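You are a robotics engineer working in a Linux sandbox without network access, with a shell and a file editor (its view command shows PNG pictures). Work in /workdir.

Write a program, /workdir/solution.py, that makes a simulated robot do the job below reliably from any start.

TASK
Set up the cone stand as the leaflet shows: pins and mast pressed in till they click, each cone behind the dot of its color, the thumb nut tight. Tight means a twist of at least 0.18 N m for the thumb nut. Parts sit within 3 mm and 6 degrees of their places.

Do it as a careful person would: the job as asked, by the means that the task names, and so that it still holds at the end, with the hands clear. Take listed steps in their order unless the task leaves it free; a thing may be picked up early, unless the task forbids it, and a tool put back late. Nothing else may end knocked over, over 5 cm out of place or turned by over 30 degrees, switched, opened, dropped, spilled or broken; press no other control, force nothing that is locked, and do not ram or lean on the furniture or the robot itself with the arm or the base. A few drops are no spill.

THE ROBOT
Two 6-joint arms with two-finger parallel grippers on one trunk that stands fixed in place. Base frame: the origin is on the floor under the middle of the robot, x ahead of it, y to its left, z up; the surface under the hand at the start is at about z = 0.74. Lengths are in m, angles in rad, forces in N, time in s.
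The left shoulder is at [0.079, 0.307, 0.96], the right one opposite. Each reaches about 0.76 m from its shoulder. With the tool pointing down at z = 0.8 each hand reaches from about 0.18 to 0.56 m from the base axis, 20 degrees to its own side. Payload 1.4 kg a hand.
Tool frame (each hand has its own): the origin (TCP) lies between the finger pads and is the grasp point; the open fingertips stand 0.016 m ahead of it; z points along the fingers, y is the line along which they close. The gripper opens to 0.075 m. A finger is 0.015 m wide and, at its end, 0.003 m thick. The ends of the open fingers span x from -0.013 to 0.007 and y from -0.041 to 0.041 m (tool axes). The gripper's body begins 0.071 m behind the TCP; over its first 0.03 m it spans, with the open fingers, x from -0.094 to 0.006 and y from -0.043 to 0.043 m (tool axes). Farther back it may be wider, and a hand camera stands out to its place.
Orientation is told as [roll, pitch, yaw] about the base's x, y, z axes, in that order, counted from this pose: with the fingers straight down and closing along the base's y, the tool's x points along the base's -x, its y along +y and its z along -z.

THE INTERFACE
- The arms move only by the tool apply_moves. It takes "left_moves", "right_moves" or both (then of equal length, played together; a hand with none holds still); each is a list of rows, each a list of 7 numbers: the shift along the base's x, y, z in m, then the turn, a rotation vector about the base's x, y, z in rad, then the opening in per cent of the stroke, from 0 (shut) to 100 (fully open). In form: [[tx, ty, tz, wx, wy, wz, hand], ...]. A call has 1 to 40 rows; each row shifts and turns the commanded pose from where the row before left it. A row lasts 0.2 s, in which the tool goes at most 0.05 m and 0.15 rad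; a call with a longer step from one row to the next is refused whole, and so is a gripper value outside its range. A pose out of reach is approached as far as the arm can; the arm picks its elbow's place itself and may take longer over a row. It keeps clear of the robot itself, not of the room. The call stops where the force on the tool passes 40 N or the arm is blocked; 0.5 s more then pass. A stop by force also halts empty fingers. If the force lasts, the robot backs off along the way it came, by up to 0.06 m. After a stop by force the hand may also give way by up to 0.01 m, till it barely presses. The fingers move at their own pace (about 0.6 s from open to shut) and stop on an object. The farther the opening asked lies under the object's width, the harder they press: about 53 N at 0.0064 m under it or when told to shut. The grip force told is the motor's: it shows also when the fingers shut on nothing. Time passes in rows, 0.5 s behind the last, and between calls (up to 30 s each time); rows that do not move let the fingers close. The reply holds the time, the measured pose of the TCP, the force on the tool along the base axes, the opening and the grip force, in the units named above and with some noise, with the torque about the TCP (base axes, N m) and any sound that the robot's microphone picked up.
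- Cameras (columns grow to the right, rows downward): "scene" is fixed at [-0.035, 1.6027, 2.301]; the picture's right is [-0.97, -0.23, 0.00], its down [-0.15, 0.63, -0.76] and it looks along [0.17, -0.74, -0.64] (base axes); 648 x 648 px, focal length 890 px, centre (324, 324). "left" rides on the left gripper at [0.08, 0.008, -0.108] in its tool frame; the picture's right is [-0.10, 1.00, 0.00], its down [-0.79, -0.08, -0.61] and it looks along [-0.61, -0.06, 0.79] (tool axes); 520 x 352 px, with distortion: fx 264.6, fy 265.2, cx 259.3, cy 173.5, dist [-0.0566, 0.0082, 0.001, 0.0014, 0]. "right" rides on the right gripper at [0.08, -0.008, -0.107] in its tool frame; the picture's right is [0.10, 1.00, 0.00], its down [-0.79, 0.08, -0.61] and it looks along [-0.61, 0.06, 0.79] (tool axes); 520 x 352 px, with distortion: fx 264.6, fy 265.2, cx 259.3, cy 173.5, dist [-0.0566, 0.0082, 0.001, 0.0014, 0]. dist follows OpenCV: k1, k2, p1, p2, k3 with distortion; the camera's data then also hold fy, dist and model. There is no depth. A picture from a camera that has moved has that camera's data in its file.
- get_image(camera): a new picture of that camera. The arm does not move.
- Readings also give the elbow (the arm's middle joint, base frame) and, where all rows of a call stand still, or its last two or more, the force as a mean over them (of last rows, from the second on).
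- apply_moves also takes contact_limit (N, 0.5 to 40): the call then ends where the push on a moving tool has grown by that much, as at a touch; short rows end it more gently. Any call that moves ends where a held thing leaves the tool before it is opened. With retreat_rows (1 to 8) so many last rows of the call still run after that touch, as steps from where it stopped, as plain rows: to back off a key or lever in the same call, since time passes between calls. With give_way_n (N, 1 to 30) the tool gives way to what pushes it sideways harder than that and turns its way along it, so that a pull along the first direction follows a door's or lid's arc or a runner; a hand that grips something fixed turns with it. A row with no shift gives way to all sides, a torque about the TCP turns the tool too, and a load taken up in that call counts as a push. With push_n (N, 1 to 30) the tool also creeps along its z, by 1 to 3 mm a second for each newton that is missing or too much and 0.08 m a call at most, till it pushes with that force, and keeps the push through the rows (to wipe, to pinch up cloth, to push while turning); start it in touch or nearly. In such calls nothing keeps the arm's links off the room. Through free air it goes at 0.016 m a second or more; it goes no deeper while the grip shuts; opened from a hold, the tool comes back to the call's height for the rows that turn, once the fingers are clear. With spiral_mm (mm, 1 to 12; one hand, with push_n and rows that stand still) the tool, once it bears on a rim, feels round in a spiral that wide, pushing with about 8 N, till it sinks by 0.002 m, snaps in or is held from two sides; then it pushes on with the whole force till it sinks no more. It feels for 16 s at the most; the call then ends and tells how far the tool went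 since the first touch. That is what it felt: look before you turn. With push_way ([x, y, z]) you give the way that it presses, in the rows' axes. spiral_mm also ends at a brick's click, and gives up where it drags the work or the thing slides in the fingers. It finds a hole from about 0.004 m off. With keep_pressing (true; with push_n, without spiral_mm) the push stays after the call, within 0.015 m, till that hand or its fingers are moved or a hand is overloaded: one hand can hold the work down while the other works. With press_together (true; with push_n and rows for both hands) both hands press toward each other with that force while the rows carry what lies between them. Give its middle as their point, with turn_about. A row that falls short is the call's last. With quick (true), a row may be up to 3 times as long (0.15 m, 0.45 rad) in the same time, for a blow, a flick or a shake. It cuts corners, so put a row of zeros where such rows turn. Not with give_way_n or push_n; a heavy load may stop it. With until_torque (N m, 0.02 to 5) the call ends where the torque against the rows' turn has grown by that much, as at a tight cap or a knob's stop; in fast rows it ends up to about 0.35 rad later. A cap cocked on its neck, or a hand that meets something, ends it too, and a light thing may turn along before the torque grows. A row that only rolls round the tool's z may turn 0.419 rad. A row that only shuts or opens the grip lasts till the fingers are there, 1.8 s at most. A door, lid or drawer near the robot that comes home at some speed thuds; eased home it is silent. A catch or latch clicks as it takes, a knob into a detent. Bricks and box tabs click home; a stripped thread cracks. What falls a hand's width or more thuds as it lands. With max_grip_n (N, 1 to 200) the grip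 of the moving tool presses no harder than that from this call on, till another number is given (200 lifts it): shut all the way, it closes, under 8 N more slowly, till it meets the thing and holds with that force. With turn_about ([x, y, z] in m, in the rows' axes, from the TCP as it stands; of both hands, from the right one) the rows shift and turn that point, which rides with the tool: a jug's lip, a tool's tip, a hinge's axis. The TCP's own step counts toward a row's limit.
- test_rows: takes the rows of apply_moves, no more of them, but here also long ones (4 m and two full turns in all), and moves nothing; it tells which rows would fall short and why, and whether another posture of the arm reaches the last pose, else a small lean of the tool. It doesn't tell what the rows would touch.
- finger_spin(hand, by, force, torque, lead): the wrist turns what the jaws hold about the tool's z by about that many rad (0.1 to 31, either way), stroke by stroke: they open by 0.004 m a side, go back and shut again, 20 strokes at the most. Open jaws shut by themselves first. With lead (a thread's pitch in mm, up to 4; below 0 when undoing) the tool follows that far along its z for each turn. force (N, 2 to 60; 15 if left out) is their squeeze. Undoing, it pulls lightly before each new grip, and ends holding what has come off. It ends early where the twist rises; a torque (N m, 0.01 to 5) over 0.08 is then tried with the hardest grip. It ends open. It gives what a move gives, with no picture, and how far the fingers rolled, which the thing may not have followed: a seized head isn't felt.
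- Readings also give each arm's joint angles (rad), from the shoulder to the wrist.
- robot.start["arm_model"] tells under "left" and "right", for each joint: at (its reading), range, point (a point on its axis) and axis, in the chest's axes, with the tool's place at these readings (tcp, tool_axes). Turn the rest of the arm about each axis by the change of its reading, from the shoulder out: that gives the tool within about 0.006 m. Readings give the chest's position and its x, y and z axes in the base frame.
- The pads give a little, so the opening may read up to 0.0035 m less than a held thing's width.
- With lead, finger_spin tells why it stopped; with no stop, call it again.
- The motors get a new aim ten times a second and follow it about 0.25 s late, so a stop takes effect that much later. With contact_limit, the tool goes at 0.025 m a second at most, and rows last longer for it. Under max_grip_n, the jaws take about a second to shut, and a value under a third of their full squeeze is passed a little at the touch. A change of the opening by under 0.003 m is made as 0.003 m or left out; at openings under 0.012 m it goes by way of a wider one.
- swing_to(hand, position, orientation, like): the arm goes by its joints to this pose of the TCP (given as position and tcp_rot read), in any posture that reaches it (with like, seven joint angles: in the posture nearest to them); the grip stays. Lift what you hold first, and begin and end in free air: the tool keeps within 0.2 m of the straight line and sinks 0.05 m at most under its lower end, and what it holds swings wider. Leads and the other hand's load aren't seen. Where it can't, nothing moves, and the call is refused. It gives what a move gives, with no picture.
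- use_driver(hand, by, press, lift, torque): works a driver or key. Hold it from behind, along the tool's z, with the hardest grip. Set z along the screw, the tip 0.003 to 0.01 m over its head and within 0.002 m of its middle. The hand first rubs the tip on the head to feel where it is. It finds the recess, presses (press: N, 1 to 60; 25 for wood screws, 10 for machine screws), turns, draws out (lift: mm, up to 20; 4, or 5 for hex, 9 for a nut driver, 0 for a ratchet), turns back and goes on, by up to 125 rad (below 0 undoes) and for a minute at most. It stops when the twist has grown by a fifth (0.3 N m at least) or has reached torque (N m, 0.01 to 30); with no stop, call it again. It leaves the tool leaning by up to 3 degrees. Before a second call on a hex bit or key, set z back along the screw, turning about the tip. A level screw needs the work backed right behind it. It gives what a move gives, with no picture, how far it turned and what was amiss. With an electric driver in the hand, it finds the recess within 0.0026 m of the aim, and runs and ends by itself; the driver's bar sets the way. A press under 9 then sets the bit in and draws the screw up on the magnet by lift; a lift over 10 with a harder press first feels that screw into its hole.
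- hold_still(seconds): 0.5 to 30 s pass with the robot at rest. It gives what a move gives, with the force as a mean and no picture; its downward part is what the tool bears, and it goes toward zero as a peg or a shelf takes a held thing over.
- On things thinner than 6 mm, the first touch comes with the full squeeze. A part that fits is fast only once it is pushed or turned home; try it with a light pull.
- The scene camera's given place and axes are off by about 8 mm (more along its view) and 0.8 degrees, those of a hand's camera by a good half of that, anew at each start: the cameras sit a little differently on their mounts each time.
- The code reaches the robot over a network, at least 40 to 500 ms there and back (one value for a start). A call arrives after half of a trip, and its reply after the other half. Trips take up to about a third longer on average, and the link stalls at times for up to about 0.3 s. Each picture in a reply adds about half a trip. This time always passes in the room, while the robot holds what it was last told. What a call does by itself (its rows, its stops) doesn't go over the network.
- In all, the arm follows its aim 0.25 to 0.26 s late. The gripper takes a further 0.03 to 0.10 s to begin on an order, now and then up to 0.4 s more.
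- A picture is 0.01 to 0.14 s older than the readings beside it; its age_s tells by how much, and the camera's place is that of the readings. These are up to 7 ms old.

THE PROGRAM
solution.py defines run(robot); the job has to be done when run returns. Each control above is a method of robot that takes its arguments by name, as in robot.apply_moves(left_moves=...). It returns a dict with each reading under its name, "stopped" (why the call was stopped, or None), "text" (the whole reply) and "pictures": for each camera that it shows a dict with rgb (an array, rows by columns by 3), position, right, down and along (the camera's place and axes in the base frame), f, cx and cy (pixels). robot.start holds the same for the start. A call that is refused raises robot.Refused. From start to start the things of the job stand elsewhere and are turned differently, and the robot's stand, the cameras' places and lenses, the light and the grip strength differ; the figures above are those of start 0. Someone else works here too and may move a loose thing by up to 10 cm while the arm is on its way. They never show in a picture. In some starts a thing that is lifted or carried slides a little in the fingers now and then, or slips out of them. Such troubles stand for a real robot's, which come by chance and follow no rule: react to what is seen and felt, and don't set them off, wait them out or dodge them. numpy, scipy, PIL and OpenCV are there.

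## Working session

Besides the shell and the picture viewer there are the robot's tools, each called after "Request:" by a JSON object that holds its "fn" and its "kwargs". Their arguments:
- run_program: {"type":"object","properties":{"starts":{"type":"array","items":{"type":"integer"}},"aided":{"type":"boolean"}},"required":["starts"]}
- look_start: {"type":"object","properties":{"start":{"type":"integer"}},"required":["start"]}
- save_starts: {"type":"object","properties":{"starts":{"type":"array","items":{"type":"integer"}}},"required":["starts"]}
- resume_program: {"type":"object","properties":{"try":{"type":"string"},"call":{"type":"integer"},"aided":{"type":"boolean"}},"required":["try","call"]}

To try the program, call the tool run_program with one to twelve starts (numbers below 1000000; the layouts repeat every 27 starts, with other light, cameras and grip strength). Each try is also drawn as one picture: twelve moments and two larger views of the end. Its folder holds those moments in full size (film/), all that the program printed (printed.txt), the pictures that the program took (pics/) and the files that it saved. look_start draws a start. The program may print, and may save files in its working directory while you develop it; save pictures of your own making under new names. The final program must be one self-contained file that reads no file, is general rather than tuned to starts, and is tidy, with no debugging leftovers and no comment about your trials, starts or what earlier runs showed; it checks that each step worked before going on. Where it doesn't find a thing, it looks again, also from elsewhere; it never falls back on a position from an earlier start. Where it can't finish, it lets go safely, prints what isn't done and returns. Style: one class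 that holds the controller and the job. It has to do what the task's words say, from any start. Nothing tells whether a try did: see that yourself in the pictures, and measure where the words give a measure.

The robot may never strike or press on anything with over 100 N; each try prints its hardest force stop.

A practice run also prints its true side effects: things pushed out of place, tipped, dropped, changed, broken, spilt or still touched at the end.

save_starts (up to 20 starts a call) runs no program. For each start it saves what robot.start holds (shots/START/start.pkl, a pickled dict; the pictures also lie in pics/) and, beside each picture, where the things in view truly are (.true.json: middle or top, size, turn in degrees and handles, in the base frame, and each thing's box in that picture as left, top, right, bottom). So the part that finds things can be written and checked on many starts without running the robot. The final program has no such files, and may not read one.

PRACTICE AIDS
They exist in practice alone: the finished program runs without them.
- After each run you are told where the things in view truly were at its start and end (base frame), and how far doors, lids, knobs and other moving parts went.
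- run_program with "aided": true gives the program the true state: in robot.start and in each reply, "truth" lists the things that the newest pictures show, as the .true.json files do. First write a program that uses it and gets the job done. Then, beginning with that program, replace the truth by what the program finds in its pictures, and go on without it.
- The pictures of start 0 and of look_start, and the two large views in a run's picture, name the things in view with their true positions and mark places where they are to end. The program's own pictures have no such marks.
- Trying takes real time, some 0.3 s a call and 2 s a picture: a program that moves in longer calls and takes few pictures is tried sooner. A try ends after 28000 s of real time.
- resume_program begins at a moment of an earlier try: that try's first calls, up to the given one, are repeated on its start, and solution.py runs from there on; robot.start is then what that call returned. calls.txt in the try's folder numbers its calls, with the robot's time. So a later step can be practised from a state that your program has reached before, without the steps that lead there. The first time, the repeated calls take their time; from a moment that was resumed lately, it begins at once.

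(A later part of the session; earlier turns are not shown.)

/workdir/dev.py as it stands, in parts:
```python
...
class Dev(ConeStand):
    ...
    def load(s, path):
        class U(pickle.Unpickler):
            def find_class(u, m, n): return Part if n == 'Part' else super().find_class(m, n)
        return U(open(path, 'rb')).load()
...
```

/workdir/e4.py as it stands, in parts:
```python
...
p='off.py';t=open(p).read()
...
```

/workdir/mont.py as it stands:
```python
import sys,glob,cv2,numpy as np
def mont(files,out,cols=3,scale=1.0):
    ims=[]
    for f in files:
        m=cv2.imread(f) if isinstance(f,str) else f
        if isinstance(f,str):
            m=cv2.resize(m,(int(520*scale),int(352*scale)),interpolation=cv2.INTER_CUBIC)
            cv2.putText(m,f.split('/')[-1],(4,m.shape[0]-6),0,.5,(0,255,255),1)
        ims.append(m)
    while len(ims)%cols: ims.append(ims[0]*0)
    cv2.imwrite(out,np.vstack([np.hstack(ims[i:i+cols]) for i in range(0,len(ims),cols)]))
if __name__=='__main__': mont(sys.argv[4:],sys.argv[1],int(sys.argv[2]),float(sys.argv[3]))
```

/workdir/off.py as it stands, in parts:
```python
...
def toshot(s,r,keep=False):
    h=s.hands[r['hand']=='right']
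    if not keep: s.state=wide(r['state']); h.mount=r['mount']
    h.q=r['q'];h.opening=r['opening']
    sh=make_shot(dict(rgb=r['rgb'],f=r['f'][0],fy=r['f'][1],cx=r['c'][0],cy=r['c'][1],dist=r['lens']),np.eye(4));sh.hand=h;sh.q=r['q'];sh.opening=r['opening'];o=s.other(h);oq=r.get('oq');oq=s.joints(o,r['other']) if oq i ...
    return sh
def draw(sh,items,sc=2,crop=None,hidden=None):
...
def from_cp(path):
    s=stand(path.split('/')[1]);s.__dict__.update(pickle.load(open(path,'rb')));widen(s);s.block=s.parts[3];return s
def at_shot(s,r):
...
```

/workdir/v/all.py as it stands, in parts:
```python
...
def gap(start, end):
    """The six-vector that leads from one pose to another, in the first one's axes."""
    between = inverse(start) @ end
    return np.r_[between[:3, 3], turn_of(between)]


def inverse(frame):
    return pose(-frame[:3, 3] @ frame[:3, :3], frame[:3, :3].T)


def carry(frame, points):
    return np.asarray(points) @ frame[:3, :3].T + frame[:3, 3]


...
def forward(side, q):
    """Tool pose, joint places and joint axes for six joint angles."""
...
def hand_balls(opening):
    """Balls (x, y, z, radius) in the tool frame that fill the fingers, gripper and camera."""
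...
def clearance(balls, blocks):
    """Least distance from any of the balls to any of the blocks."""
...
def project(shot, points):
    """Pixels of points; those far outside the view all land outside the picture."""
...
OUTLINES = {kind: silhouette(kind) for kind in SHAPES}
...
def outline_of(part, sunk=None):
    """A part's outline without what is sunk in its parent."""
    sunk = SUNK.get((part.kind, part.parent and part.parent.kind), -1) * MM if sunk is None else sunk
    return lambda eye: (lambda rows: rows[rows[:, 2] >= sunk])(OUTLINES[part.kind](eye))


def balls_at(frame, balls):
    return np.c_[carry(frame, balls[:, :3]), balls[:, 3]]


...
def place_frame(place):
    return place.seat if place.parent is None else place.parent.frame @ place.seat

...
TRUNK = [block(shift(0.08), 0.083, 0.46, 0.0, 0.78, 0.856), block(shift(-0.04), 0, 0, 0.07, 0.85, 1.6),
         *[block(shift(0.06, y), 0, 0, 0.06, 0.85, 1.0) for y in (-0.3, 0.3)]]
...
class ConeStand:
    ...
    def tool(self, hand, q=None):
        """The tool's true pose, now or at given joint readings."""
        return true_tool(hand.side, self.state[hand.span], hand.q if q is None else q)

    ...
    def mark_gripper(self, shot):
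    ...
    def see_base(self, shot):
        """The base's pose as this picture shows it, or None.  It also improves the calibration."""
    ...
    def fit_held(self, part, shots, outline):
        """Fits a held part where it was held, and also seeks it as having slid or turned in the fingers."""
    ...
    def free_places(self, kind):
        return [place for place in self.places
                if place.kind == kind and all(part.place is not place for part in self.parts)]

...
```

```bash
cd /workdir && cat lg.sh sm.py vw.py off.py t4.py t6.py; ls runs | tail -15; ls runs/030_start31
```

```text
lg () 
{ 
    awk -v a=$2 -v b=$3 '{n=substr($1,2)+0} n>=a&&n<=b' runs/$1/log.txt | grep -v -e stroke | cut -c1-${4:-190}
}
import sys,re,glob
# one line per delivery: strokes, measures, presses; troubles in full
for run in sorted(sum([glob.glob(f'runs/{a}') for a in sys.argv[1:]],[]),key=lambda r:(r[5:8],int(r.split('start')[1]))):
    print('==',run[5:]);cur=None;out=[]
    def flush():
        global cur
        if cur: out.append(f"{cur['k']}@{cur['n']}:m{cur['m']}p{cur['p']}"+(f"w{cur['w']}" if cur['w'] else '')+cur['e'])
        cur=None
    lastpress=False
    for l in open(run+'/log.txt'):
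        m=re.match(r'\[(\d+) t(\d+)\] *(.*)',l)
        if not m: continue
        n,t,x=m.groups()
        if x.startswith('GRASP'): flush();w=x.split();cur=dict(k=w[1][:4]+('L' if 'left' in w else 'R')+w[w.index('lean')+1],n=n,m=0,p=0,w=0,e='')
        elif x.startswith('DELIVER') and not cur: cur=dict(k='+'+x.split()[1][:4],n=n,m=0,p=0,w=0,e='')
        if x.startswith('DELIVER') and 'None' in x: cur['e']+='>ground'
        if cur and x.startswith('measure'): cur['m']+=1;cur['p']+=lastpress
        if cur and x.startswith('swing'): cur['w']+=1
        if not x.startswith(('wide','fit','>>')): lastpress=x.startswith('press')
        if x.startswith(('TROUBLE','CRASH')) and 'Stop()' not in x: flush();out.append(f"\n   !{n} t{t} "+re.sub(r"RuntimeError|'|; the commanded pose is now the measured one|:\d+",'',x[8:])[:170]+'\n  ')
        if x.startswith('>>') and 'heard' in x and 'snap' not in x: out.append(f'<{n} {x[3:40]}>')
    flush();print('  ',' '.join(out),'end t',t)
from off import *
# vw.py "RUN:[calls] RUN:[calls]" scale radius z cols: held part (red, as believed before the measure) in the shots taken at these calls
sc=float(sys.argv[2]) if len(sys.argv)>2 else 1;rad=int(sys.argv[3]) if len(sys.argv)>3 else 0;z=float(sys.argv[4])/1000 if len(sys.argv)>4 else 0;ims=[]
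for item in sys.argv[1].split():
  run,sel=item.split(':');sel=eval(sel);L=load(run)['shots'];s=from_cp(sorted(glob.glob(f'runs/{run}/cp_*'))[0])
  for r in L:
    if r['n'] not in sel: continue
    sh=at_shot(s,r);items=[];c=carry(s.tool(sh.hand),(0,0,0));hid=None
    for p in s.parts:
        if p.hand:
            items.append((s.tool(p.hand)@p.grip,OUTLINES[p.kind],(0,0,255)));c=carry(items[-1][0],UP*z)
            if p.hand is not sh.hand: p.frame=items[-1][0];hid=s.masked(sh,p)
        elif p.frame is not None and carry(inverse(sh.camera),place_of(p.frame))[2]>.03 and p.kind in r['tag']:
            items.append((p.frame,outline_of(p),(0,255,0)))
            if rad and not any(q.hand for q in s.parts): c=carry(p.frame,UP*z)
    if os.environ.get('MASK'):
        hid=sh.hidden if hid is None else hid;e=(hid>0)&~(cv2.erode(hid,np.ones((3,3),np.uint8))>0);sh.rgb[e]=sh.rgb[e]//2+(127,127,0)
    m=draw(sh,items,sc,(*project(sh,c),rad) if rad else None,hid);cv2.putText(m,f"{run[9:]}:{r['n']} {r['hand']} {r['tag']}",(4,16),0,.5,(0,255,255),1);ims.append(m)
mont(ims,'v/a.png',int(sys.argv[5]) if len(sys.argv)>5 else 3)
import pickle,json,glob,sys,time,__main__
import os;_src=''.join(open(f).read() for f in sorted(glob.glob('/workdir/src/[a-z]_*.py')));open(f'/workdir/v/all{os.getpid()}','w').write(_src);os.replace(f'/workdir/v/all{os.getpid()}','/workdir/v/all.py');exec(compile(_src,'/workdir/v/all.py','exec'))
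from shots import load
from mont import mont
np.set_printoptions(precision=1, suppress=True, linewidth=170)
def show(f): return f'{place_of(f)*1000} yaw {heading(f)/DEG:.1f} tilt {tilt_of(f)/DEG:.1f}'
def wide(x): return x.copy() if len(x)==39 else np.r_[x[:15],0,0,0,x[15:30],0,0,0,x[30:]]
def widen(s):
    if len(s.state)==33:
        s.state=wide(s.state);k=np.r_[0:15,18:33,36:39];d=np.eye(39)*1e-12;d[np.ix_(k,k)]=s.doubt;s.doubt=d
        for i,h in enumerate(s.hands): h.span=slice(18*i,18*i+18)
def stand(run):
    class R: start=pickle.load(open(f'shots/{int(run.split("start")[1])%27}/start.pkl','rb'))
    return ConeStand(R)
def toshot(s,r,keep=False):
    h=s.hands[r['hand']=='right']
    if not keep: s.state=wide(r['state']); h.mount=r['mount']
    h.q=r['q'];h.opening=r['opening']
    sh=make_shot(dict(rgb=r['rgb'],f=r['f'][0],fy=r['f'][1],cx=r['c'][0],cy=r['c'][1],dist=r['lens']),np.eye(4));sh.hand=h;sh.q=r['q'];sh.opening=r['opening'];o=s.other(h);oq=r.get('oq');oq=s.joints(o,r['other']) if oq is None else oq;o.q=oq;o.opening=r.get('oo',.075);sh.other=(o,oq,o.opening);s.mark_gripper(sh);sh.rec=r
    return sh
def draw(sh,items,sc=2,crop=None,hidden=None):
    m=cv2.resize(sh.rgb[...,::-1].copy(),None,fx=sc,fy=sc,interpolation=cv2.INTER_CUBIC)
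    for frame,outline,col in items:
        _,px,_,_=trace(sh,frame,outline)
        for p,v in zip(px,in_view(sh,px,hidden)):
            if v: cv2.circle(m,tuple(np.int32((p+.5)*sc-.5+.5)),1,col,-1) if sc>2.5 else m.__setitem__((int((p[1]+.5)*sc),int((p[0]+.5)*sc)),col)
    if crop is not None:
        u,v,r=crop;M=np.float32([[1,0,-(u-r)*sc],[0,1,-(v-r)*sc]]).round();m=cv2.warpAffine(m,M,(int(2*r*sc),int(2*r*sc)))
    return m
KINDS = {'spool pin': 'pin', 'square mast': 'mast', 'cone holder': 'holder', 'thread guide bar': 'bar', 'thumb nut': 'nut'}
def tparts(truth):
    out=[]
    for t in truth or ():
        kind='cone' if t['name'].endswith('thread cone') else KINDS.get(t['name'])
        if kind:
            p=Part(kind,t['name'].split()[0] if kind=='cone' else None);p.frame=shift(*t['centre'])@spin((t['yaw']+90)*DEG)@shift(z=-t['size'][2]/2);p.tilt=t['tilt'];out.append(p)
    return out
def residuals(sh,frame,outline,hidden=None,reach=3):
    pts,px,n,sd=trace(sh,frame,outline);o,c=find_edges(sh,px,n,sd,reach);v=in_view(sh,px,hidden)&(c>.08)
    d=carry(inverse(sh.camera),pts)[:,2]
    return carry(inverse(frame),pts)[v]*1000,(o*d/265*1000)[v],(n)[v]
import os
def survey_runs(): return [r for r in sorted(os.listdir('runs')) if r[:3] in('017','018','019') and os.path.getsize(f'runs/{r}/log.pkl')>3e6]
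def load_survey(run,tags=('first','high','survey')):
    s=stand(run);L=load(run)['shots'];last=[r for r in L if r['tag']=='low'][0]
    s.state=wide(last['state']);s.colours=['yellow','green','red','blue'];s.put(s.base,on_table(*s.state[-3:]))
    for r in L: s.hands[r['hand']=='right'].mount=r['mount']
    shots=[toshot(s,r,True) for r in L if r['tag'] in tags]
    for h in s.hands: h.cream=np.median([np.median(sample(sh.smooth,px)[in_view(sh,px)],0) for sh in shots if sh.hand is h for px in[project(sh,carry(s.base.frame,PLAIN))] if in_view(sh,px).sum()>8],0)
    T={}
    for r in L:
        for t in r['truth']: T[t['name'],tuple(np.round(t['centre'][:2],2))]=t
    b=[t for t in T.values() if 'stand base' in t['name']][0]
    G=s.base.frame@inverse(shift(*b['centre'][:2],TABLE)@spin((b['yaw']+90)*DEG))
    P=tparts(T.values())
    for p in P: p.frame=G@p.frame
    return s,shots,P
def true_things(k):
    T={}
    for c in('scene','left','right'):
        for th in json.load(open(f'shots/{k}/pics/000_{c}.true.json'))['things']: T[(th['name'],tuple(th['centre']))]=th
    return list(T.values())
def true_stand(k):
    s=stand(f'start{k}');T=true_things(k);P=tparts(T);s.colours=['yellow','green','red','blue'];s.ceiling=TRAY;s.places=s.all_places();s.rims=[floor(.7)]
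    b=[t for t in T if 'stand base' in t['name']][0];s.put(s.base,shift(*b['centre'][:2],TABLE)@spin((b['yaw']+90)*DEG))
    pins=sorted([place_of(p.frame) for p in P if p.kind=='pin'],key=lambda p:p[1]);d=pins[-1]-pins[0]
    s.put(s.rack,shift(*np.mean(pins,0)[:2],TRAY)@spin(math.atan2(-d[0],d[1])))
    for p in s.lost():
        c=[q for q in P if q.kind==p.kind and q.colour==p.colour]
        if c: P.remove(c[0]);f=c[0].frame;s.put(p,f@spin(wrap(heading(f),math.pi)-heading(f)))
        else: s.parts.remove(p)
    for h in s.hands: h.q=s.joints(h,hand_pose((0.24,-0.45*h.side,1.03),-0.6*h.side,20*DEG));h.aim=h.read=s.tool(h)
    return s
def load_sv(k):
    s=stand(f'start{k}');s.__dict__.update(pickle.load(open(f'v/sv_start{k}.pkl','rb')));widen(s);s.block=s.parts[3];s.ceiling=TRAY;s.places=s.all_places();s.rims=s.rims or [floor(.7)]
    for p in s.parts: p.place=None;p.refits=0;p.moves=0
    for h in s.hands: h.q=s.joints(h,hand_pose((0.24,-0.45*h.side,1.03),-0.6*h.side,20*DEG));h.aim=h.read=s.tool(h)
    return s
def topmap(s,sc=1):
    m=np.zeros(s.bare.shape+(3,),np.uint8);m[s.bare]=(90,140,170);m[s.tray]=(150,120,100)
    pts=np.c_[CELLS.reshape(-1,2)]
    for b in s.blocks():
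        x,y,yaw,hx,hy,r,lo,hi=b;d=pts-(x,y)
        ins=np.hypot(np.maximum(abs(d@(math.cos(yaw),math.sin(yaw)))-hx,0),np.maximum(abs(d@(-math.sin(yaw),math.cos(yaw)))-hy,0))<=r
        ins=ins.reshape(m.shape[:2]);m[ins]=m[ins]*.4+np.array((255,255,255) if hi<.77 and hy>.14 else (0,0,200))*.6
    return cv2.resize(m[::-1,::-1],None,fx=sc,fy=sc,interpolation=cv2.INTER_NEAREST)
__main__.Part=Part
import types
sys.modules['partmod']=types.ModuleType('partmod');sys.modules['partmod'].Part=Part
def from_cp(path):
    s=stand(path.split('/')[1]);s.__dict__.update(pickle.load(open(path,'rb')));widen(s);s.block=s.parts[3];return s
def at_shot(s,r):
    s.state=wide(r['state'])
    for h,m in zip(s.hands,r['mounts']): h.mount=m;h.load=None
    for p,d in zip(s.parts,r['parts']):
        p.frame,p.seat,p.grip,p.done=d['frame'],d['seat'],d['grip'],d['done'];p.hold=d.get('hold',p.grip);p.doubt=d.get("doubt");p.parent=None if d['parent'] is None else s.parts[d['parent']]
        p.hand=d['hand'] and s.hands[d['hand']=='right']
        if p.hand: p.hand.load=p
    sh=toshot(s,r);sh.hand.cream=r['cream'];return sh
from off import *
def seq(s):
    out=[]
    def do(kind):
        o=[]
        while s.free_places(kind):
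            parts=[p for p in s.parts if p.kind==kind and not p.done]
            if not parts: break
            places=s.free_places(kind)[:len(parts)] if kind!='cone' else s.free_places(kind)
            plan=s.best_move(parts,places) if hasattr(s,'spare') else s.next_plan(parts,places);p=plan.part;p.moves+=1
            tag=lambda plan:f'{plan.hand.name[0]}{plan.way.lean/DEG:.0f}'+('r'*(plan.way.roll!=0))+(f'p{plan.way.past*1000:.0f}' if plan.way.past else '')+f':{plan.ease*10:.0f}'
            if plan.place.parent is None: s.put(p,plan.place.seat);o.append(p.kind*(p.kind!=kind)+'>'+tag(plan));continue
            if p.kind!=kind: o.append(p.kind)
            o.append(tag(plan) if plan.ease>0 else 'XX')
            p.parent,p.seat,p.done,p.place=plan.place.parent,plan.place.seat,True,plan.place;s.put(p,place_frame(plan.place))
        out.append(kind[0].upper()+' '+' '.join(o))
    moved=[]
    if hasattr(s,'spare'):
        def take(plan): out.append(f'clear {plan.part.kind} {plan.hand.name[0]}{plan.way.lean/DEG:.0f}:{plan.ease*10:.0f}')
        def deliver(part,place): s.put(part,place.seat);out.append(str((place_of(place.seat)*1000).round()))
        def grasp(plan): out.append(f'pull {plan.part.kind} {plan.hand.name[0]}{plan.way.lean/DEG:.0f}:{plan.ease*10:.0f}');raise StopIteration
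        def pull(goal):
            try: ConeStand.pull_base(s,goal)
            except StopIteration: pass
            s.put(s.base,goal);out.append(f'{goal[0,3]:.3f}')
        s.take,s.deliver,s.grasp,s.pull_base=take,deliver,grasp,pull;s.find_lost=lambda:None
        try: s.bring_base_near()
        except RuntimeError as e: out.append(str(e))
    for k in ORDER: do(k)
    return ' '.join(out)
if __name__=='__main__':
  for k in eval(sys.argv[1]):
    if os.path.exists(f"v/sv_start{k}.pkl") and len(sys.argv)>2: s=load_sv(k);s.spare=True
    elif glob.glob(f'runs/028_start{k}/cp_01*') and len(sys.argv)>2: s=from_cp(glob.glob(f'runs/028_start{k}/cp_01*')[0]);s.spare=True
    else: s=true_stand(k)
    t=time.time();x=s.base.frame[0,3]
    print(k,f'{x:.3f},{s.base.frame[1,3]:.2f}',seq(s),f'{time.time()-t:.0f}s',flush=True)
from off import *
import t4
for k in eval(sys.argv[1]):
    s=load_sv(k) if os.path.exists(f'v/sv_start{k}.pkl') else true_stand(k)
    if s.base.frame[0,3]>.44: s.put(s.base,shift(.41-s.base.frame[0,3])@s.base.frame)
    s.open_to=lambda *a:None
    for h in s.hands:
        h.opening=.075
        h.sample=make_shot(s.robot.start['pictures'][h.name],s.tool(h)@h.mount);h.sample.hand=h;h.sample.q=h.q;h.sample.opening=.075;o=s.other(h);h.sample.other=(o,o.q,.075);s.mark_gripper(h.sample)
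    out=[]
    for kind in ORDER:
        while s.free_places(kind):
            parts=[p for p in s.parts if p.kind==kind and not p.done]
            if not parts: break
            places=s.free_places(kind)[:len(parts)] if kind!='cone' else s.free_places(kind)
            plan=s.next_plan(parts,places);p=plan.part
            if plan.ease>0:
                h=plan.hand;p.grip=inverse(s.grasp_pose(p,plan.way))@p.frame;p.hand=h;h.load=p;q0=h.q;h.opening=GRIPS[kind].width
                e=s.settings(h,p,p.grip,plan.place);a=max(e,key=e.get)*DEG;seated=place_frame(plan.place)@spin(a)@inverse(p.grip)
                try:
                    h.q=s.joints_for(h,shift(z=plan.place.entry+.012)@seated);t=time.time()
                    o=s.lookouts(p,plan.place,seated);w=s.other(h);tg=carry(place_frame(plan.place),UP*plan.place.entry)
                    def d(v): return f'{norm(v)*100:.0f}/{math.degrees(math.atan2(v[1],-v[0])):.0f}/{math.degrees(math.asin(v[2]/norm(v))):.0f}'
                    out.append(f'{kind[0]}{h.name[0]} own {d(carry(seated,place_of(h.mount))-tg)} '+' '.join(d(place_of(t@w.mount)-tg) for t in o)+f' {time.time()-t:.1f}s;')
                except RuntimeError: out.append('unreach')
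                p.hand=h.load=None;h.q=q0;h.opening=.075
            p.parent,p.seat,p.done,p.place=plan.place.parent,plan.place.seat,True,plan.place;s.put(p,place_frame(plan.place))
    print(k,*out,flush=True)
028_start7
028_start8
029_start15
030_start27
030_start28
030_start30
030_start31
030_start32
030_start33
030_start35
030_start40
030_start42
030_start46
030_start48
030_start53
calls.txt
cp_01_pin.pkl
cp_02_pin.pkl
cp_03_pin.pkl
cp_04_pin.pkl
cp_05_holder.pkl
cp_06_holder.pkl
cp_07_holder.pkl
cp_08_holder.pkl
film
film.png
jpegs0.pkl
log.pkl
log.txt
pics
printed.txt
solution.py
```

```bash
cd /workdir && grep -n "GRASP\|TROUBLE\|>>" runs/030_start31/log.txt | cut -c1-220 | tail -22; echo; grep -n "GRASP\|TROUBLE\|>>" runs/030_start53/log.txt | cut -c1-330 | tail -16
```

```text
67:[110 t192]    >> heard: snap
72:[114 t196] GRASP pin  left az 0 lean 25 follow 1 roll 0 past 0 ease 1.00 [383.6 299.2 747.2] yaw -0.2 tilt 0.5
105:[147 t254]    >> heard: snap
110:[151 t256] GRASP pin  left az 15 lean 25 follow 1 roll 0 past 0 ease 0.99 [383.8 359.2 747.6] yaw -0.2 tilt 0.5
139:[182 t309]    >> heard: snap
144:[186 t312] GRASP pin  left az 30 lean 25 follow 1 roll 0 past 0 ease 0.99 [384.2 479.2 748.2] yaw -0.2 tilt 0.5
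177:[220 t373]    >> heard: snap
182:[224 t376] GRASP holder  right az 150 lean 12 follow 1 roll 0 past 0 ease 0.98 [259.2  10.6 742.3] yaw -90.0 tilt 0.6
207:[256 t425] GRASP holder  left az 135 lean 12 follow 1 roll 0 past 0 ease 0.99 [285.  596.1 745.2] yaw -89.9 tilt 0.8
233:[286 t478] GRASP holder  left az 60 lean 3 follow 0 roll 0 past 0 ease 0.25 [208.6 332.2 744.4] yaw -89.9 tilt 8.6
236:[292 t497] TROUBLE RuntimeError('the holder is not where it was') ['fit_next:2241', 'take:1881', 'hold:1873', 'grasp:2390', 'grasp:1855', 'sight:1926']
239:[304 t515] GRASP holder  left az 45 lean 3 follow 0 roll 0 past 0 ease 0.22 [225.4 418.  745.6] yaw -90.4 tilt 15.5
263:[333 t561] GRASP holder  left az 60 lean 3 follow 0 roll 0 past 0 ease 0.20 [211.9 333.8 744. ] yaw -90.4 tilt 9.6
266:[339 t579] TROUBLE RuntimeError('the holder is not where it was') ['fit_next:2241', 'take:1881', 'hold:1873', 'grasp:2390', 'grasp:1855', 'sight:1926']
269:[351 t597] GRASP holder  left az 60 lean 3 follow 0 roll 0 past 0 ease 0.21 [211.1 334.  744.1] yaw -90.9 tilt 9.4
272:[356 t609] TROUBLE RuntimeError('the holder is not where it was') ['fit_next:2241', 'take:1881', 'hold:1873', 'grasp:2390', 'grasp:1855', 'sight:1926']
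275:[368 t627] GRASP holder  left az 60 lean 3 follow 0 roll 0 past 0 ease 0.24 [211.6 334.  744.4] yaw -90.4 tilt 8.9
279:[373 t638] TROUBLE RuntimeError('the holder is not where it was') ['fit_next:2241', 'take:1881', 'hold:1873', 'grasp:2390', 'grasp:1855', 'sight:1926']
282:[385 t656] GRASP holder  left az 60 lean 3 follow 0 roll 0 past 0 ease 0.20 [211.7 334.  743.8] yaw -90.1 tilt 9.4
285:[390 t667] TROUBLE RuntimeError('the holder is not where it was') ['fit_next:2241', 'take:1881', 'hold:1873', 'grasp:2390', 'grasp:1855', 'sight:1926']
288:[402 t685] GRASP holder  left az 60 lean 3 follow 0 roll 0 past 0 ease 0.24 [211.  334.3 744.4] yaw -89.9 tilt 8.7
291:[407 t697] TROUBLE RuntimeError('the holder is not where it was') ['fit_next:2241', 'take:1881', 'hold:1873', 'grasp:2390', 'grasp:1855', 'sight:1926']

329:[419 t813] GRASP cone green right az 90 lean 15 follow 1 roll 0 past 0 ease 0.97 [ 408.6 -331.6  746.2] yaw -89.6 tilt 0.4
358:[453 t869] GRASP cone red right az 75 lean 15 follow 1 roll 0 past 0 ease 0.96 [ 337.  -400.   745.4] yaw -90.3 tilt 0.5
384:[487 t932] GRASP cone blue right az 105 lean 15 follow 1 roll 0 past 0 ease 0.95 [ 444.5 -243.9  746.1] yaw -90.4 tilt 0.4
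408:[517 t985] GRASP mast  left az 0 lean 31 follow 1 roll 0 past 0 ease 0.79 [466.3 327.3 746.4] yaw 3.7 tilt 0.2
620:[749 t1575]    >> heard: snap
625:[753 t1578] GRASP bar  right az 90 lean 23 follow 1 roll 17 past 0 ease 0.15 [ 212.5 -275.2  743.9] yaw 6.8 tilt 11.8
628:[760 t1597]    >> right hand out of reach, approached as far as the arm can: row 2 (row 2: the arm would meet the robot's body; short by 0.005 m and 0.0 rad)
629:[760 t1597] TROUBLE RuntimeError('the right arm was stopped (out of reach)') ['fit_next:2241', 'take:1881', 'hold:1873', 'grasp:2390', 'grasp:1856', 'slide:1090', 'follow:1083']
631:[769 t1614] GRASP bar  right az 90 lean 23 follow 1 roll 17 past 0 ease 0.12 [ 218.5 -273.1  746.7] yaw 6.7 tilt 15.5
634:[776 t1632]    >> right hand out of reach, approached as far as the arm can: row 4 (row 4: the arm would meet the robot's body; short by 0.006 m and 0.0 rad)
635:[776 t1632] TROUBLE RuntimeError('the right arm was stopped (out of reach)') ['fit_next:2241', 'take:1881', 'hold:1873', 'grasp:2390', 'grasp:1856', 'slide:1090', 'follow:1083']
637:[785 t1649] GRASP bar  right az 90 lean 23 follow 1 roll 17 past 0 ease 0.13 [ 218.8 -273.   746.8] yaw 6.6 tilt 15.1
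640:[792 t1666]    >> right hand out of reach, approached as far as the arm can: row 3 (row 3: the arm would meet the robot's body; short by 0.007 m and 0.0 rad)
641:[792 t1666] TROUBLE RuntimeError('the right arm was stopped (out of reach)') ['fit_next:2241', 'take:1881', 'hold:1873', 'grasp:2390', 'grasp:1856', 'slide:1090', 'follow:1083']
643:[801 t1683] GRASP bar  right az 90 lean 23 follow 1 roll 17 past 0 ease 0.12 [ 218.  -273.   746.7] yaw 6.8 tilt 15.2
654:[818 t1717] TROUBLE RuntimeError("a pose is out of the right arm's reach") ['fit_next:2248', 'deliver:2397', 'deliver:1940', 'insert:1979', 'line_up:2001', 'stroke:1095', 'joints_for:992']
```

```bash
cd /workdir && cat > t39.py <<'EOF'
from off import *
for run in sorted(glob.glob('runs/030_*')):
    L=pickle.load(open(run+'/log.pkl','rb'));best=[]
    for n,name,r in L['calls']:
        for h,side in(('left',-1),('right',1)):
            if h+'_position' not in r: continue
            q=np.delete(r[h+'_joint angles'],2);f=forward(side,q)[0]
            if f[0,3]>.33: continue
            b=balls_at(f,hand_balls(round(r[h+'_opening'],3)));c=[clearance(b[i:i+1],TRUNK) for i in range(len(b))];i=int(np.argmin(c))
            best.append((c[i],n,h,i,b[i]*1000))
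    best.sort(key=lambda x:x[0]);print(run[5:],[(round(c*1000,1),n,h[0],i,b.round().tolist()) for c,n,h,i,b in best[:1]])
    if '53' in run: print([(round(c*1000,1),n,h[0],i,b.round().tolist()) for c,n,h,i,b in best if n in(760,776,792) and h=='right'])
EOF
python3 t39.py
```

```text
030_start27 [(np.float64(22.1), 398, 'r', 21, [199.0, 223.0, 865.0, 15.0])]
030_start28 [(np.float64(27.1), 146, 'r', 40, [193.0, -445.0, 891.0, 19.0])]
030_start30 [(np.float64(14.4), 617, 'r', 40, [167.0, -202.0, 889.0, 19.0])]
030_start31 [(np.float64(6.3), 358, 'l', 18, [183.0, 290.0, 863.0, 15.0])]
030_start32 [(np.float64(26.0), 95, 'r', 40, [172.0, -344.0, 900.0, 19.0])]
030_start33 [(np.float64(9.3), 514, 'r', 40, [163.0, -422.0, 884.0, 19.0])]
030_start35 [(np.float64(20.5), 295, 'l', 19, [198.0, 455.0, 862.0, 15.0])]
030_start40 [(np.float64(39.8), 177, 'r', 40, [209.0, -316.0, 893.0, 19.0])]
030_start42 [(np.float64(27.8), 213, 'r', 40, [179.0, -256.0, 900.0, 19.0])]
030_start46 [(np.float64(23.9), 334, 'r', 40, [144.0, -224.0, 899.0, 19.0])]
030_start48 [(np.float64(24.5), 473, 'l', 40, [102.0, 205.0, 975.0, 19.0])]
030_start53 [(np.float64(-4.1), 764, 'r', 21, [174.0, -280.0, 853.0, 15.0])]
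[(np.float64(1.9), 760, 'r', 21, [180.0, -280.0, 853.0, 15.0]), (np.float64(4.7), 792, 'r', 21, [183.0, -276.0, 847.0, 15.0]), (np.float64(5.4), 776, 'r', 21, [183.0, -271.0, 836.0, 15.0])]
```

```bash
cd /workdir && . lg.sh; lg 030_start53 517 750 150 | grep -e " at \[" -e lookouts | awk '/press/{ if(!p) print; p=1; next} {p=0; print}' | cut -c1-140 | head -60; python3 sm.py '030_*' | cut -c1-420
```

```text
[535 t1018]   lookouts [array([  71.8, -281. ,  135.2]), array([-343.4,  -26.1,  160.6])]
[538 t1024]     at [-1.5 -4.9 60.2] ERR [-2.5 -0.6 -2.8] tilt 1.0/2
[546 t1046]     at [ 1.7 -1.1 28.2] ERR [-1.6 -0.   0.2] tilt 1.4/2
[554 t1067]     at [ 1.8  3.  22.5] ERR [ 0.4 -0.6 -1.5] tilt 0.4/0
[562 t1089]     at [-3.7  0.5 23.9] ERR [-1.2 -1.1 -1.1] tilt 0.4/0
[570 t1111]     at [ 0.1  1.4 28. ] ERR [-2.3 -0.2  1. ] tilt 0.2/0
[571 t1116]   press 0 w0.0 aim 20.0 at [ 1.6 -1.4 23.7] rot [-0.5 -0.5  0.1] F [-0.7  1.6  2.2]
[574 t1118]     at [ 3.1 -0.5 24.3] ERR [-1.6  0.3  0.3] tilt 0.5/1
[581 t1137]     at [-2.2  0.1 23.3] ERR [-1.7 -0.1  1.3] tilt 0.4/0
[589 t1159]     at [-0.2  0.6 23.9] ERR [-2.2 -0.4 -2.1] tilt 0.1/0
[590 t1164]   press 0 w0.0 aim 15.9 at [-1.4 -0.8 21.9] rot [-0.3 -0.2 -0.2] F [ 1.  -1.7  1.7]
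[593 t1166]     at [-1.   0.8 24.6] ERR [-2.2  0.3  0.6] tilt 0.3/1
[599 t1184]     at [ 1.4  0.4 27.9] ERR [-1.7 -0.5  0.9] tilt 0.6/1
[607 t1207]     at [-0.8  0.6 27.2] ERR [-1.8 -0.3  1.2] tilt 0.2/0
[608 t1212]   press 0 w0.0 aim 19.2 at [ 2.2 -2.9 22.7] rot [-0.4 -0.6 -0.2] F [-1.1  0.6  2.3]
[610 t1212]     at [ 4.5 -2.6 24.8] ERR [-1.8 -0.6  0.7] tilt 0.9/1
[618 t1233]     at [ 0.3 -0.4 23.4] ERR [-1.7 -0.8 -0.6] tilt 0.2/0
[619 t1239]   press 0 w0.0 aim 15.4 at [ 1.7 -0.7 24.4] rot [-0.3 -0.2 -0.3] F [  7.6 -10.8   5.5]
[622 t1241]     at [ 0.1  1.  23.9] ERR [-2.3 -0.  -0.1] tilt 0.1/1
[630 t1262]     at [-0.9 -0.2 23.6] ERR [-1.8 -0.  -0.4] tilt 0.2/0
[631 t1267]   press 0 w0.0 aim 15.6 at [-0.6 -1.5 23.7] rot [-0.5 -0.3  0. ] F [  9.1 -10.2   4.9]
[634 t1269]     at [-0.3 -0.6 24.1] ERR [-2.1 -0.1  0.1] tilt 0.5/1
[640 t1286]     at [-0.7  1.2 23.3] ERR [-1.7 -1.  -0.7] tilt 0.2/0
[641 t1291]   press 0 w0.0 aim 15.3 at [ 0.6  0.1 23. ] rot [-0.2 -0.3 -0.1] F [ 4.3 -6.8  3.6]
[644 t1293]     at [-0.8  6.  23.9] ERR [-2.7  3.7 -0.1] tilt 0.2/1
[652 t1314]     at [-2.4 -5.1 24.8] ERR [-2.3 -0.1  0.8] tilt 0.5/0
[658 t1333]     at [ 0.1 -0.2 27.4] ERR [-2.  -0.7  1.4] tilt 0.3/0
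[659 t1338]   press 0 w0.0 aim 19.4 at [ 0.4 -0.5 24.6] rot [-0.2 -0.2  0. ] F [ 5.3 -6.9  3.3]
[662 t1340]     at [ 0.3  3.5 24.3] ERR [-2.6  2.5  0.3] tilt 0.4/1
[668 t1358]     at [-0.5 -2.9 29. ] ERR [-2.1  0.1  0. ] tilt 0.7/1
[674 t1377]     at [ 2.2  2.4 27.4] ERR [-1.5 -0.8  1.4] tilt 0.3/0
[680 t1395]     at [ 1.8  1.6 29.5] ERR [-2.5  0.2  0.5] tilt 0.3/0
[681 t1401]   press 0 w0.0 aim 21.5 at [ 1.6 -0.7 24.6] rot [-0.3 -0.1 -0. ] F [-0.1  1.2  0.6]
[684 t1403]     at [ 4.   0.2 24.1] ERR [-1.6  0.2  0.1] tilt 0.5/1
[689 t1418]     at [-1.6 -1.9 23.9] ERR [-1.3 -1.  -1.1] tilt 0.1/0
[690 t1424]   press 0 w0.0 aim 15.9 at [ 1.2 -2.1 23.9] rot [-0.4 -0.4 -0.2] F [ 5.8 -6.9  4.1]
[693 t1426]     at [-0.5 -1.9 24.5] ERR [-1.6 -0.3  0.5] tilt 0.7/1
[702 t1450]     at [-1.4 -2.9 27.5] ERR [-1.7 -0.4  0.5] tilt 0.5/1
[708 t1468]     at [ 1.2  2.2 25.2] ERR [-1.8  0.8  0.2] tilt 0.4/0
[714 t1485]     at [ 1.9 -3.  25.1] ERR [-2.1 -0.4  1.1] tilt 0.3/1
[719 t1502]     at [ 0.2 -0.2 23.8] ERR [-1.4 -0.5 -1.2] tilt 0.3/0
[720 t1508]   press 0 w0.0 aim 15.8 at [ 0.9  0.6 22.3] rot [-0.1 -0.1 -0. ] F [ 5.3 -6.2  3.8]
[725 t1514]     at [ 2.   4.5 23. ] ERR [-1.2  3.3 -1. ] tilt 0.5/1
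[732 t1532]     at [-3.7 -2.4 28.4] ERR [-2.3 -0.2  0.4] tilt 0.3/0
[741 t1557]     at [-2.3  0.9 23.5] ERR [-1.9  0.2 -0.5] tilt 0.4/0
[742 t1562]   press 0 w0.0 aim 15.5 at [-2.6 -1.4 17.2] rot [-0.3  0.1 -0.1] F [ 3.8 -4.4  1.4]
[746 t1565]     at [-2.1 -0.4  5. ] ERR [-1.6 -1.1  0. ] tilt 0.4/1
[747 t1570]   press 15 w0.0 aim 0.0 at [-2.6 -1.6  2.3] rot [-0.3 -0.  -0.3] F [ 5.2 -5.2  6.5]
== 030_start27
   holdL12@65:m3p0>ground sockR10@84:m0p0 pinL25@102:m5p1 pinL25@143:m5p1 pinL25@182:m14p3 pinL18@268:m0p0 pinR32@286:m5p1 holdL12@329:m4p1 holdL12@363:m4p1 holdR20@393:m4p1 holdR12@426:m4p1 coneR15@455:m4p1 coneR15@486:m4p1 coneR15@515:m4p1 coneR15@546:m4p1 mastL43@577:m14p4 mastR10@693:m0p0 barR23@709:m5p1 nutL38@748:m5p1 nutR20@782:m0p0w54 end t 1665
== 030_start28
   sockR20@65:m0p0 pinL32@90:m9p2 pinL25@149:m6p1 pinL25@192:m5p1 pinR32@230:m6p1 holdL41@274:m4p1 holdL20@304:m5p1 holdL12@339:m5p1 holdR3@374:m4p1 coneR30@405:m4p1 coneR15@437:m4p1 coneR15@466:m4p1 coneR15@498:m4p1 mastL43@530:m5p1 mastR10@580:m0p0 barR23@596:m4p1 nutL44@629:m5p1 nutR20@661:m0p0w51 end t 1329
== 030_start30
   pinL25@65:m6p1 pinL25@112:m5p1 pinL25@155:m5p1 pinR32@193:m0p0 
   !204 t349 (the fingers did not close on the pin) [fit_next, take, hold, grasp, grasp]
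   pinR32@212:m0p0 
   !222 t382 (the fingers did not close on the pin) [fit_next, take, hold, grasp, grasp]
   pinR32@230:m11p3 holdL28@295:m4p1 holdL12@328:m5p1 holdL12@366:m5p1 holdR12@402:m4p1 coneR15@432:m4p1 coneR15@462:m5p1 coneR15@495:m4p1 coneR15@525:m4p1 mastL43@554:m6p1 barR-8@608:m3p0>ground barR30@628:m4p1 nutL38@660:m5p1 nutR26@695:m0p0w55 end t 1382
== 030_start31
   pinL25@67:m6p1 pinL25@114:m5p1 pinL25@151:m4p1 pinL25@186:m5p1 holdR12@224:m4p1 holdL12@256:m4p1 holdL3@286:m0p0 
   !292 t497 (the holder is not where it was) [fit_next, take, hold, grasp, grasp, sight]
   holdL3@304:m4p1 holdL3@333:m0p0 
   !339 t579 (the holder is not where it was) [fit_next, take, hold, grasp, grasp, sight]
   holdL3@351:m0p0 
   !356 t609 (the holder is not where it was) [fit_next, take, hold, grasp, grasp, sight]
   holdL3@368:m0p0 
   !373 t638 (the holder is not where it was) [fit_next, take, hold, grasp, grasp, sight]
   holdL3@385:m0p0 
   !390 t667 (the holder is not where it was) [fit_next, take, hold, grasp, grasp, sight]
   holdL3@402:m0p0 
   !407 t697 (the holder is not where it was) [fit_next, take, hold, grasp, grasp, sight]
   end t 697
== 030_start32
   pinL25@65:m4p1 pinL25@100:m6p1 pinL25@145:m7p2 pinL25@194:m4p1 holdL28@230:m4p1 holdL12@265:m5p1 holdL12@302:m5p1 holdL3@343:m0p0 
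   !349 t600 (the holder is not where it was) [fit_next, take, hold, grasp, grasp, sight]
   holdL3@360:m0p0 
   !365 t632 (the holder is not where it was) [fit_next, take, hold, grasp, grasp, sight]
   holdL3@376:m0p0 
   !381 t665 (the holder is not where it was) [fit_next, take, hold, grasp, grasp, sight]
   holdL3@392:m0p0 
   !397 t697 (the holder is not where it was) [fit_next, take, hold, grasp, grasp, sight]
   holdL3@408:m0p0 
   !413 t728 (the holder is not where it was) [fit_next, take, hold, grasp, grasp, sight]
   holdL3@424:m0p0 
   !429 t759 (the holder is not where it was) [fit_next, take, hold, grasp, grasp, sight]
   end t 759
== 030_start33
   pinL25@67:m4p1 pinL25@99:m4p1 pinL25@135:m4p1 pinL25@169:m4p1 holdL12@202:m4p1 holdL12@236:m5p1 holdR12@273:m4p1 holdL12@304:m4p1 coneR30@336:m4p1 coneR15@369:m4p1 coneR15@404:m4p1 coneR15@434:m4p1 mastL25@465:m4p1 barR-8@503:m3p0>ground barR35@526:m5p1 nutL26@567:m5p1 nutL44@605:m0p0w58 end t 1251
== 030_start35
   sockL20@65:m0p0 pinL25@82:m6p1 pinL25@130:m5p1 pinL25@171:m5p1 pinL25@215:m5p1 holdL35@253:m5p1 holdL12@290:m5p1 holdL12@327:m4p1 holdL12@358:m4p1 coneR30@388:m4p1 coneR15@420:m4p1 coneR15@451:m4p1 coneR15@482:m4p1 mastL18@514:m4p1 barR20@555:m3p0>ground barR30@577:m5p1 nutL26@614:m7p2w65 end t 1471
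== 030_start40
   holdL28@69:m3p0>ground sockR41@90:m0p0 pinL32@112:m4p1 pinL25@145:m5p1 pinL25@185:m4p1 pinL25@221:m7p1 holdL20@270:m5p1 holdL12@311:m4p1 holdL12@346:m5p1 holdL50@382:m3p0>ground holdL35@403:m5p1 coneR30@440:m5p1 coneR15@475:m4p1 coneR15@506:m4p1 coneR30@540:m4p1 mastL37@570:m5p1 barR23@617:m6p1 nutL32@662:m4p1 nutR38@691:m0p0w59 end t 1407
== 030_start42
   sockR35@69:m0p0 pinL38@95:m5p1 pinR18@136:m0p0 pinL25@152:m4p1 pinL25@187:m4p1 pinL25@220:m5p1 holdL28@261:m0p0 
   !269 t504 (the holder has been moved) [fit_next, take, hold, grasp, grasp, sight, check_surroundings]
   holdL28@280:m5p1 holdL12@317:m6p2 holdL12@355:m4p1 mastL43@384:m5p1 holdL50@429:m0p0 
   !433 t792 (there is no room to take the holder that way) [fit_next, take, hold, grasp, grasp, sight]
   holdL50@440:m3p0>ground holdR46@461:m6p2 coneR30@499:m4p1 coneR15@529:m4p1 coneR36@559:m4p1 coneR30@590:m4p1 mastR18@620:m0p0 barR30@636:m5p1 nutL38@673:m23p6w61 end t 1632
== 030_start46
   holdL12@69:m3p0>ground holdR12@89:m3p0>ground sockR41@110:m0p0 
   !117 t192 (the holder has been moved) [fit_next, bring_base_near, pull_base, pull_base, grasp, grasp, sight, check_surroundings]
   sockR41@130:m0p0 
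   !137 t222 (the holder has been moved) [fit_next, bring_base_near, pull_base, pull_base, grasp, grasp, sight, check_surroundings]
   sockR41@150:m0p0 
   !157 t252 (the holder has been moved) [fit_next, bring_base_near, pull_base, pull_base, grasp, grasp, sight, check_surroundings]
   sockR41@170:m0p0 pinL32@194:m6p1 pinL25@243:m8p2 pinL25@300:m5p1 pinL25@343:m4p1 holdL12@382:m4p1 holdL12@413:m4p1 holdR12@444:m4p1 holdL46@478:m0p0 
   !482 t794 (there is no room to take the holder that way) [fit_next, take, hold, grasp, grasp, sight]
   holdL50@489:m3p0>ground holdL35@509:m6p2 coneR23@548:m4p1 coneR15@583:m4p1 coneR15@613:m4p1 coneR23@645:m4p1 mastL37@677:m7p1 barR23@738:m5p1 nutL32@779:m4p1 nutR32@811:m0p0w57 end t 1555
== 030_start48
   holdR12@65:m3p0>ground holdL12@85:m3p0>ground sockL28@104:m0p0 pinL25@124:m4p1 pinL25@162:m5p1 pinL25@202:m4p1 pinL25@239:m4p1 holdR12@275:m4p1 holdL12@306:m4p1 holdL35@338:m4p1 holdL41@373:m4p1 coneR42@407:m5p2 coneR30@443:m4p1 coneR23@475:m4p1 coneR23@506:m4p1 mastL31@538:m5p1 barR15@589:m3p0>ground barL30@609:m6p1 nutL20@658:m4p1w66 end t 1610
== 030_start53
   pinL25@65:m8p2 pinL25@121:m4p1 pinL25@155:m4p1 pinL25@191:m4p1 holdL12@226:m4p1 holdL12@255:m4p1 holdR12@288:m5p1 holdL3@322:m0p0 
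   !327 t635 (the left arm was stopped (out of reach)) [fit_next, take, hold, grasp, grasp, slide, follow]
   holdL3@336:m5p1 coneR23@372:m4p1 coneR15@403:m0p0 
   !407 t791 (the cone has been moved) [fit_next, take, hold, grasp, grasp, sight, check_surroundings]
   coneR15@419:m5p1 coneR15@453:m4p1 coneR15@487:m4p1 mastL31@517:m36p11 barR23@753:m0p0 
   !760 t1597 (the right arm was stopped (out of reach)) [fit_next, take, hold, grasp, grasp, slide, follow]
   barR23@769:m0p0 
   !776 t1632 (the right arm was stopped (out of reach)) [fit_next, take, hold, grasp, grasp, slide, follow]
   barR23@785:m0p0 
   !792 t1666 (the right arm was stopped (out of reach)) [fit_next, take, hold, grasp, grasp, slide, follow]
   barR23@801:m2p0 
   !818 t1717 ("a pose is out of the right arms reach") [fit_next, deliver, deliver, insert, line_up, stroke, joints_for]
   end t 1717
```

```bash
cd /workdir && . lg.sh; lg 030_start53 599 608 150; python3 vw.py "030_start53:range(600,608)" 4 60 30 3
```

```text
[599 t1184]    wide [0.97, 0.87, 0.71] [0.97, 0.84, 0.69] [-0.1  0.  -4.6  0.  -0.  -0.1]
[599 t1184] measure mast [0.97, 0.87, 0.71] marks 173/202 grip [ 1.3 -0.4 -0.3 -0.  -0.5  0.2]
[599 t1184]     at [ 1.4  0.4 27.9] ERR [-1.7 -0.5  0.9] tilt 0.6/1
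[607 t1207]    wide [0.8, 0.93, 0.61] [0.81, 0.92, 0.6] [-0.3 -0.  -3.7  0.  -0.   0.2]
[607 t1207] measure mast [0.8, 0.93, 0.61] marks 170/202 grip [-1.   0.4 -0.7 -0.   0.1 -0.3]
[607 t1207]     at [-0.8  0.6 27.2] ERR [-1.8 -0.3  1.2] tilt 0.2/0
[608 t1212]   press 0 w0.0 aim 19.2 at [ 2.2 -2.9 22.7] rot [-0.4 -0.6 -0.2] F [-1.1  0.6  2.3]
```

View /workdir/v/a.png

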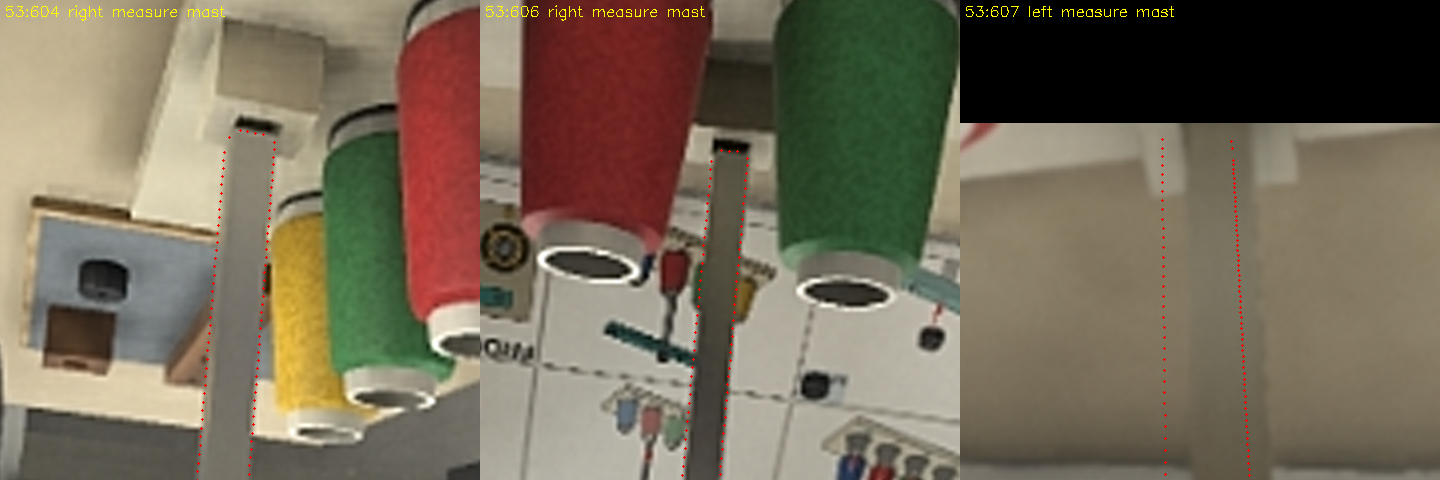

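```bash
cd /workdir && cat > t40.py <<'EOF'
from off import *
run,sel=sys.argv[1],eval(sys.argv[2]);L=load(run)['shots'];s=from_cp(sorted(glob.glob(f'runs/{run}/cp_*'))[-1])
R=[r for r in L if r['n'] in sel];sh0=at_shot(s,R[-1]);part=next(p for p in s.parts if p.hand)
shots=[toshot(s,r,True) for r in R]
for sh in shots: sh.hand.cream=sh.rec['cream'];b=s.see_base(sh);print('base',None if b is None else gap(s.base.frame,b)*((1000,)*3+(57,)*3))
for sh in shots: s.mark_gripper(sh)
part.frame=s.tool(part.hand)@part.grip
fit=s.fit_held(part,shots,outline_of(part,-1));pl=s.free_places(part.kind) or [p for p in s.places if p.kind==part.kind]
print(fit.shares,min((gap(place_frame(p),fit.frame)[:3]*1000 for p in pl),key=norm),[(m.hits,m.count) for m in fit.marks])
ims=[]
for sh in shots[:-1]:
    items=[(m.frame,m.outline,(0,255,0)) for m in fit.marks if m.shot is sh];c=carry(fit.frame,(0,0,0))
    m=[m for m in fit.marks if m.shot is sh][0];items.append((m.frame@inverse(s.base.frame)@fit.frame,OUTLINES[part.kind],(0,0,255)))
    ims.append(draw(sh,items,5,(*project(sh,c),75),m.hidden))
mont(ims,'v/a.png',2)
EOF
python3 t40.py 030_start53 "(604,606,607)"
```

```text
base None
base [-0.6  0.5  0.8  0.2  0.2  0.1]
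base None
[0.8090909090909091, 0.9347826086956522, 0.6064516129032258] [-0.9  0.5 27.2] [(38, 59), (113, 120), (19, 22)]
```

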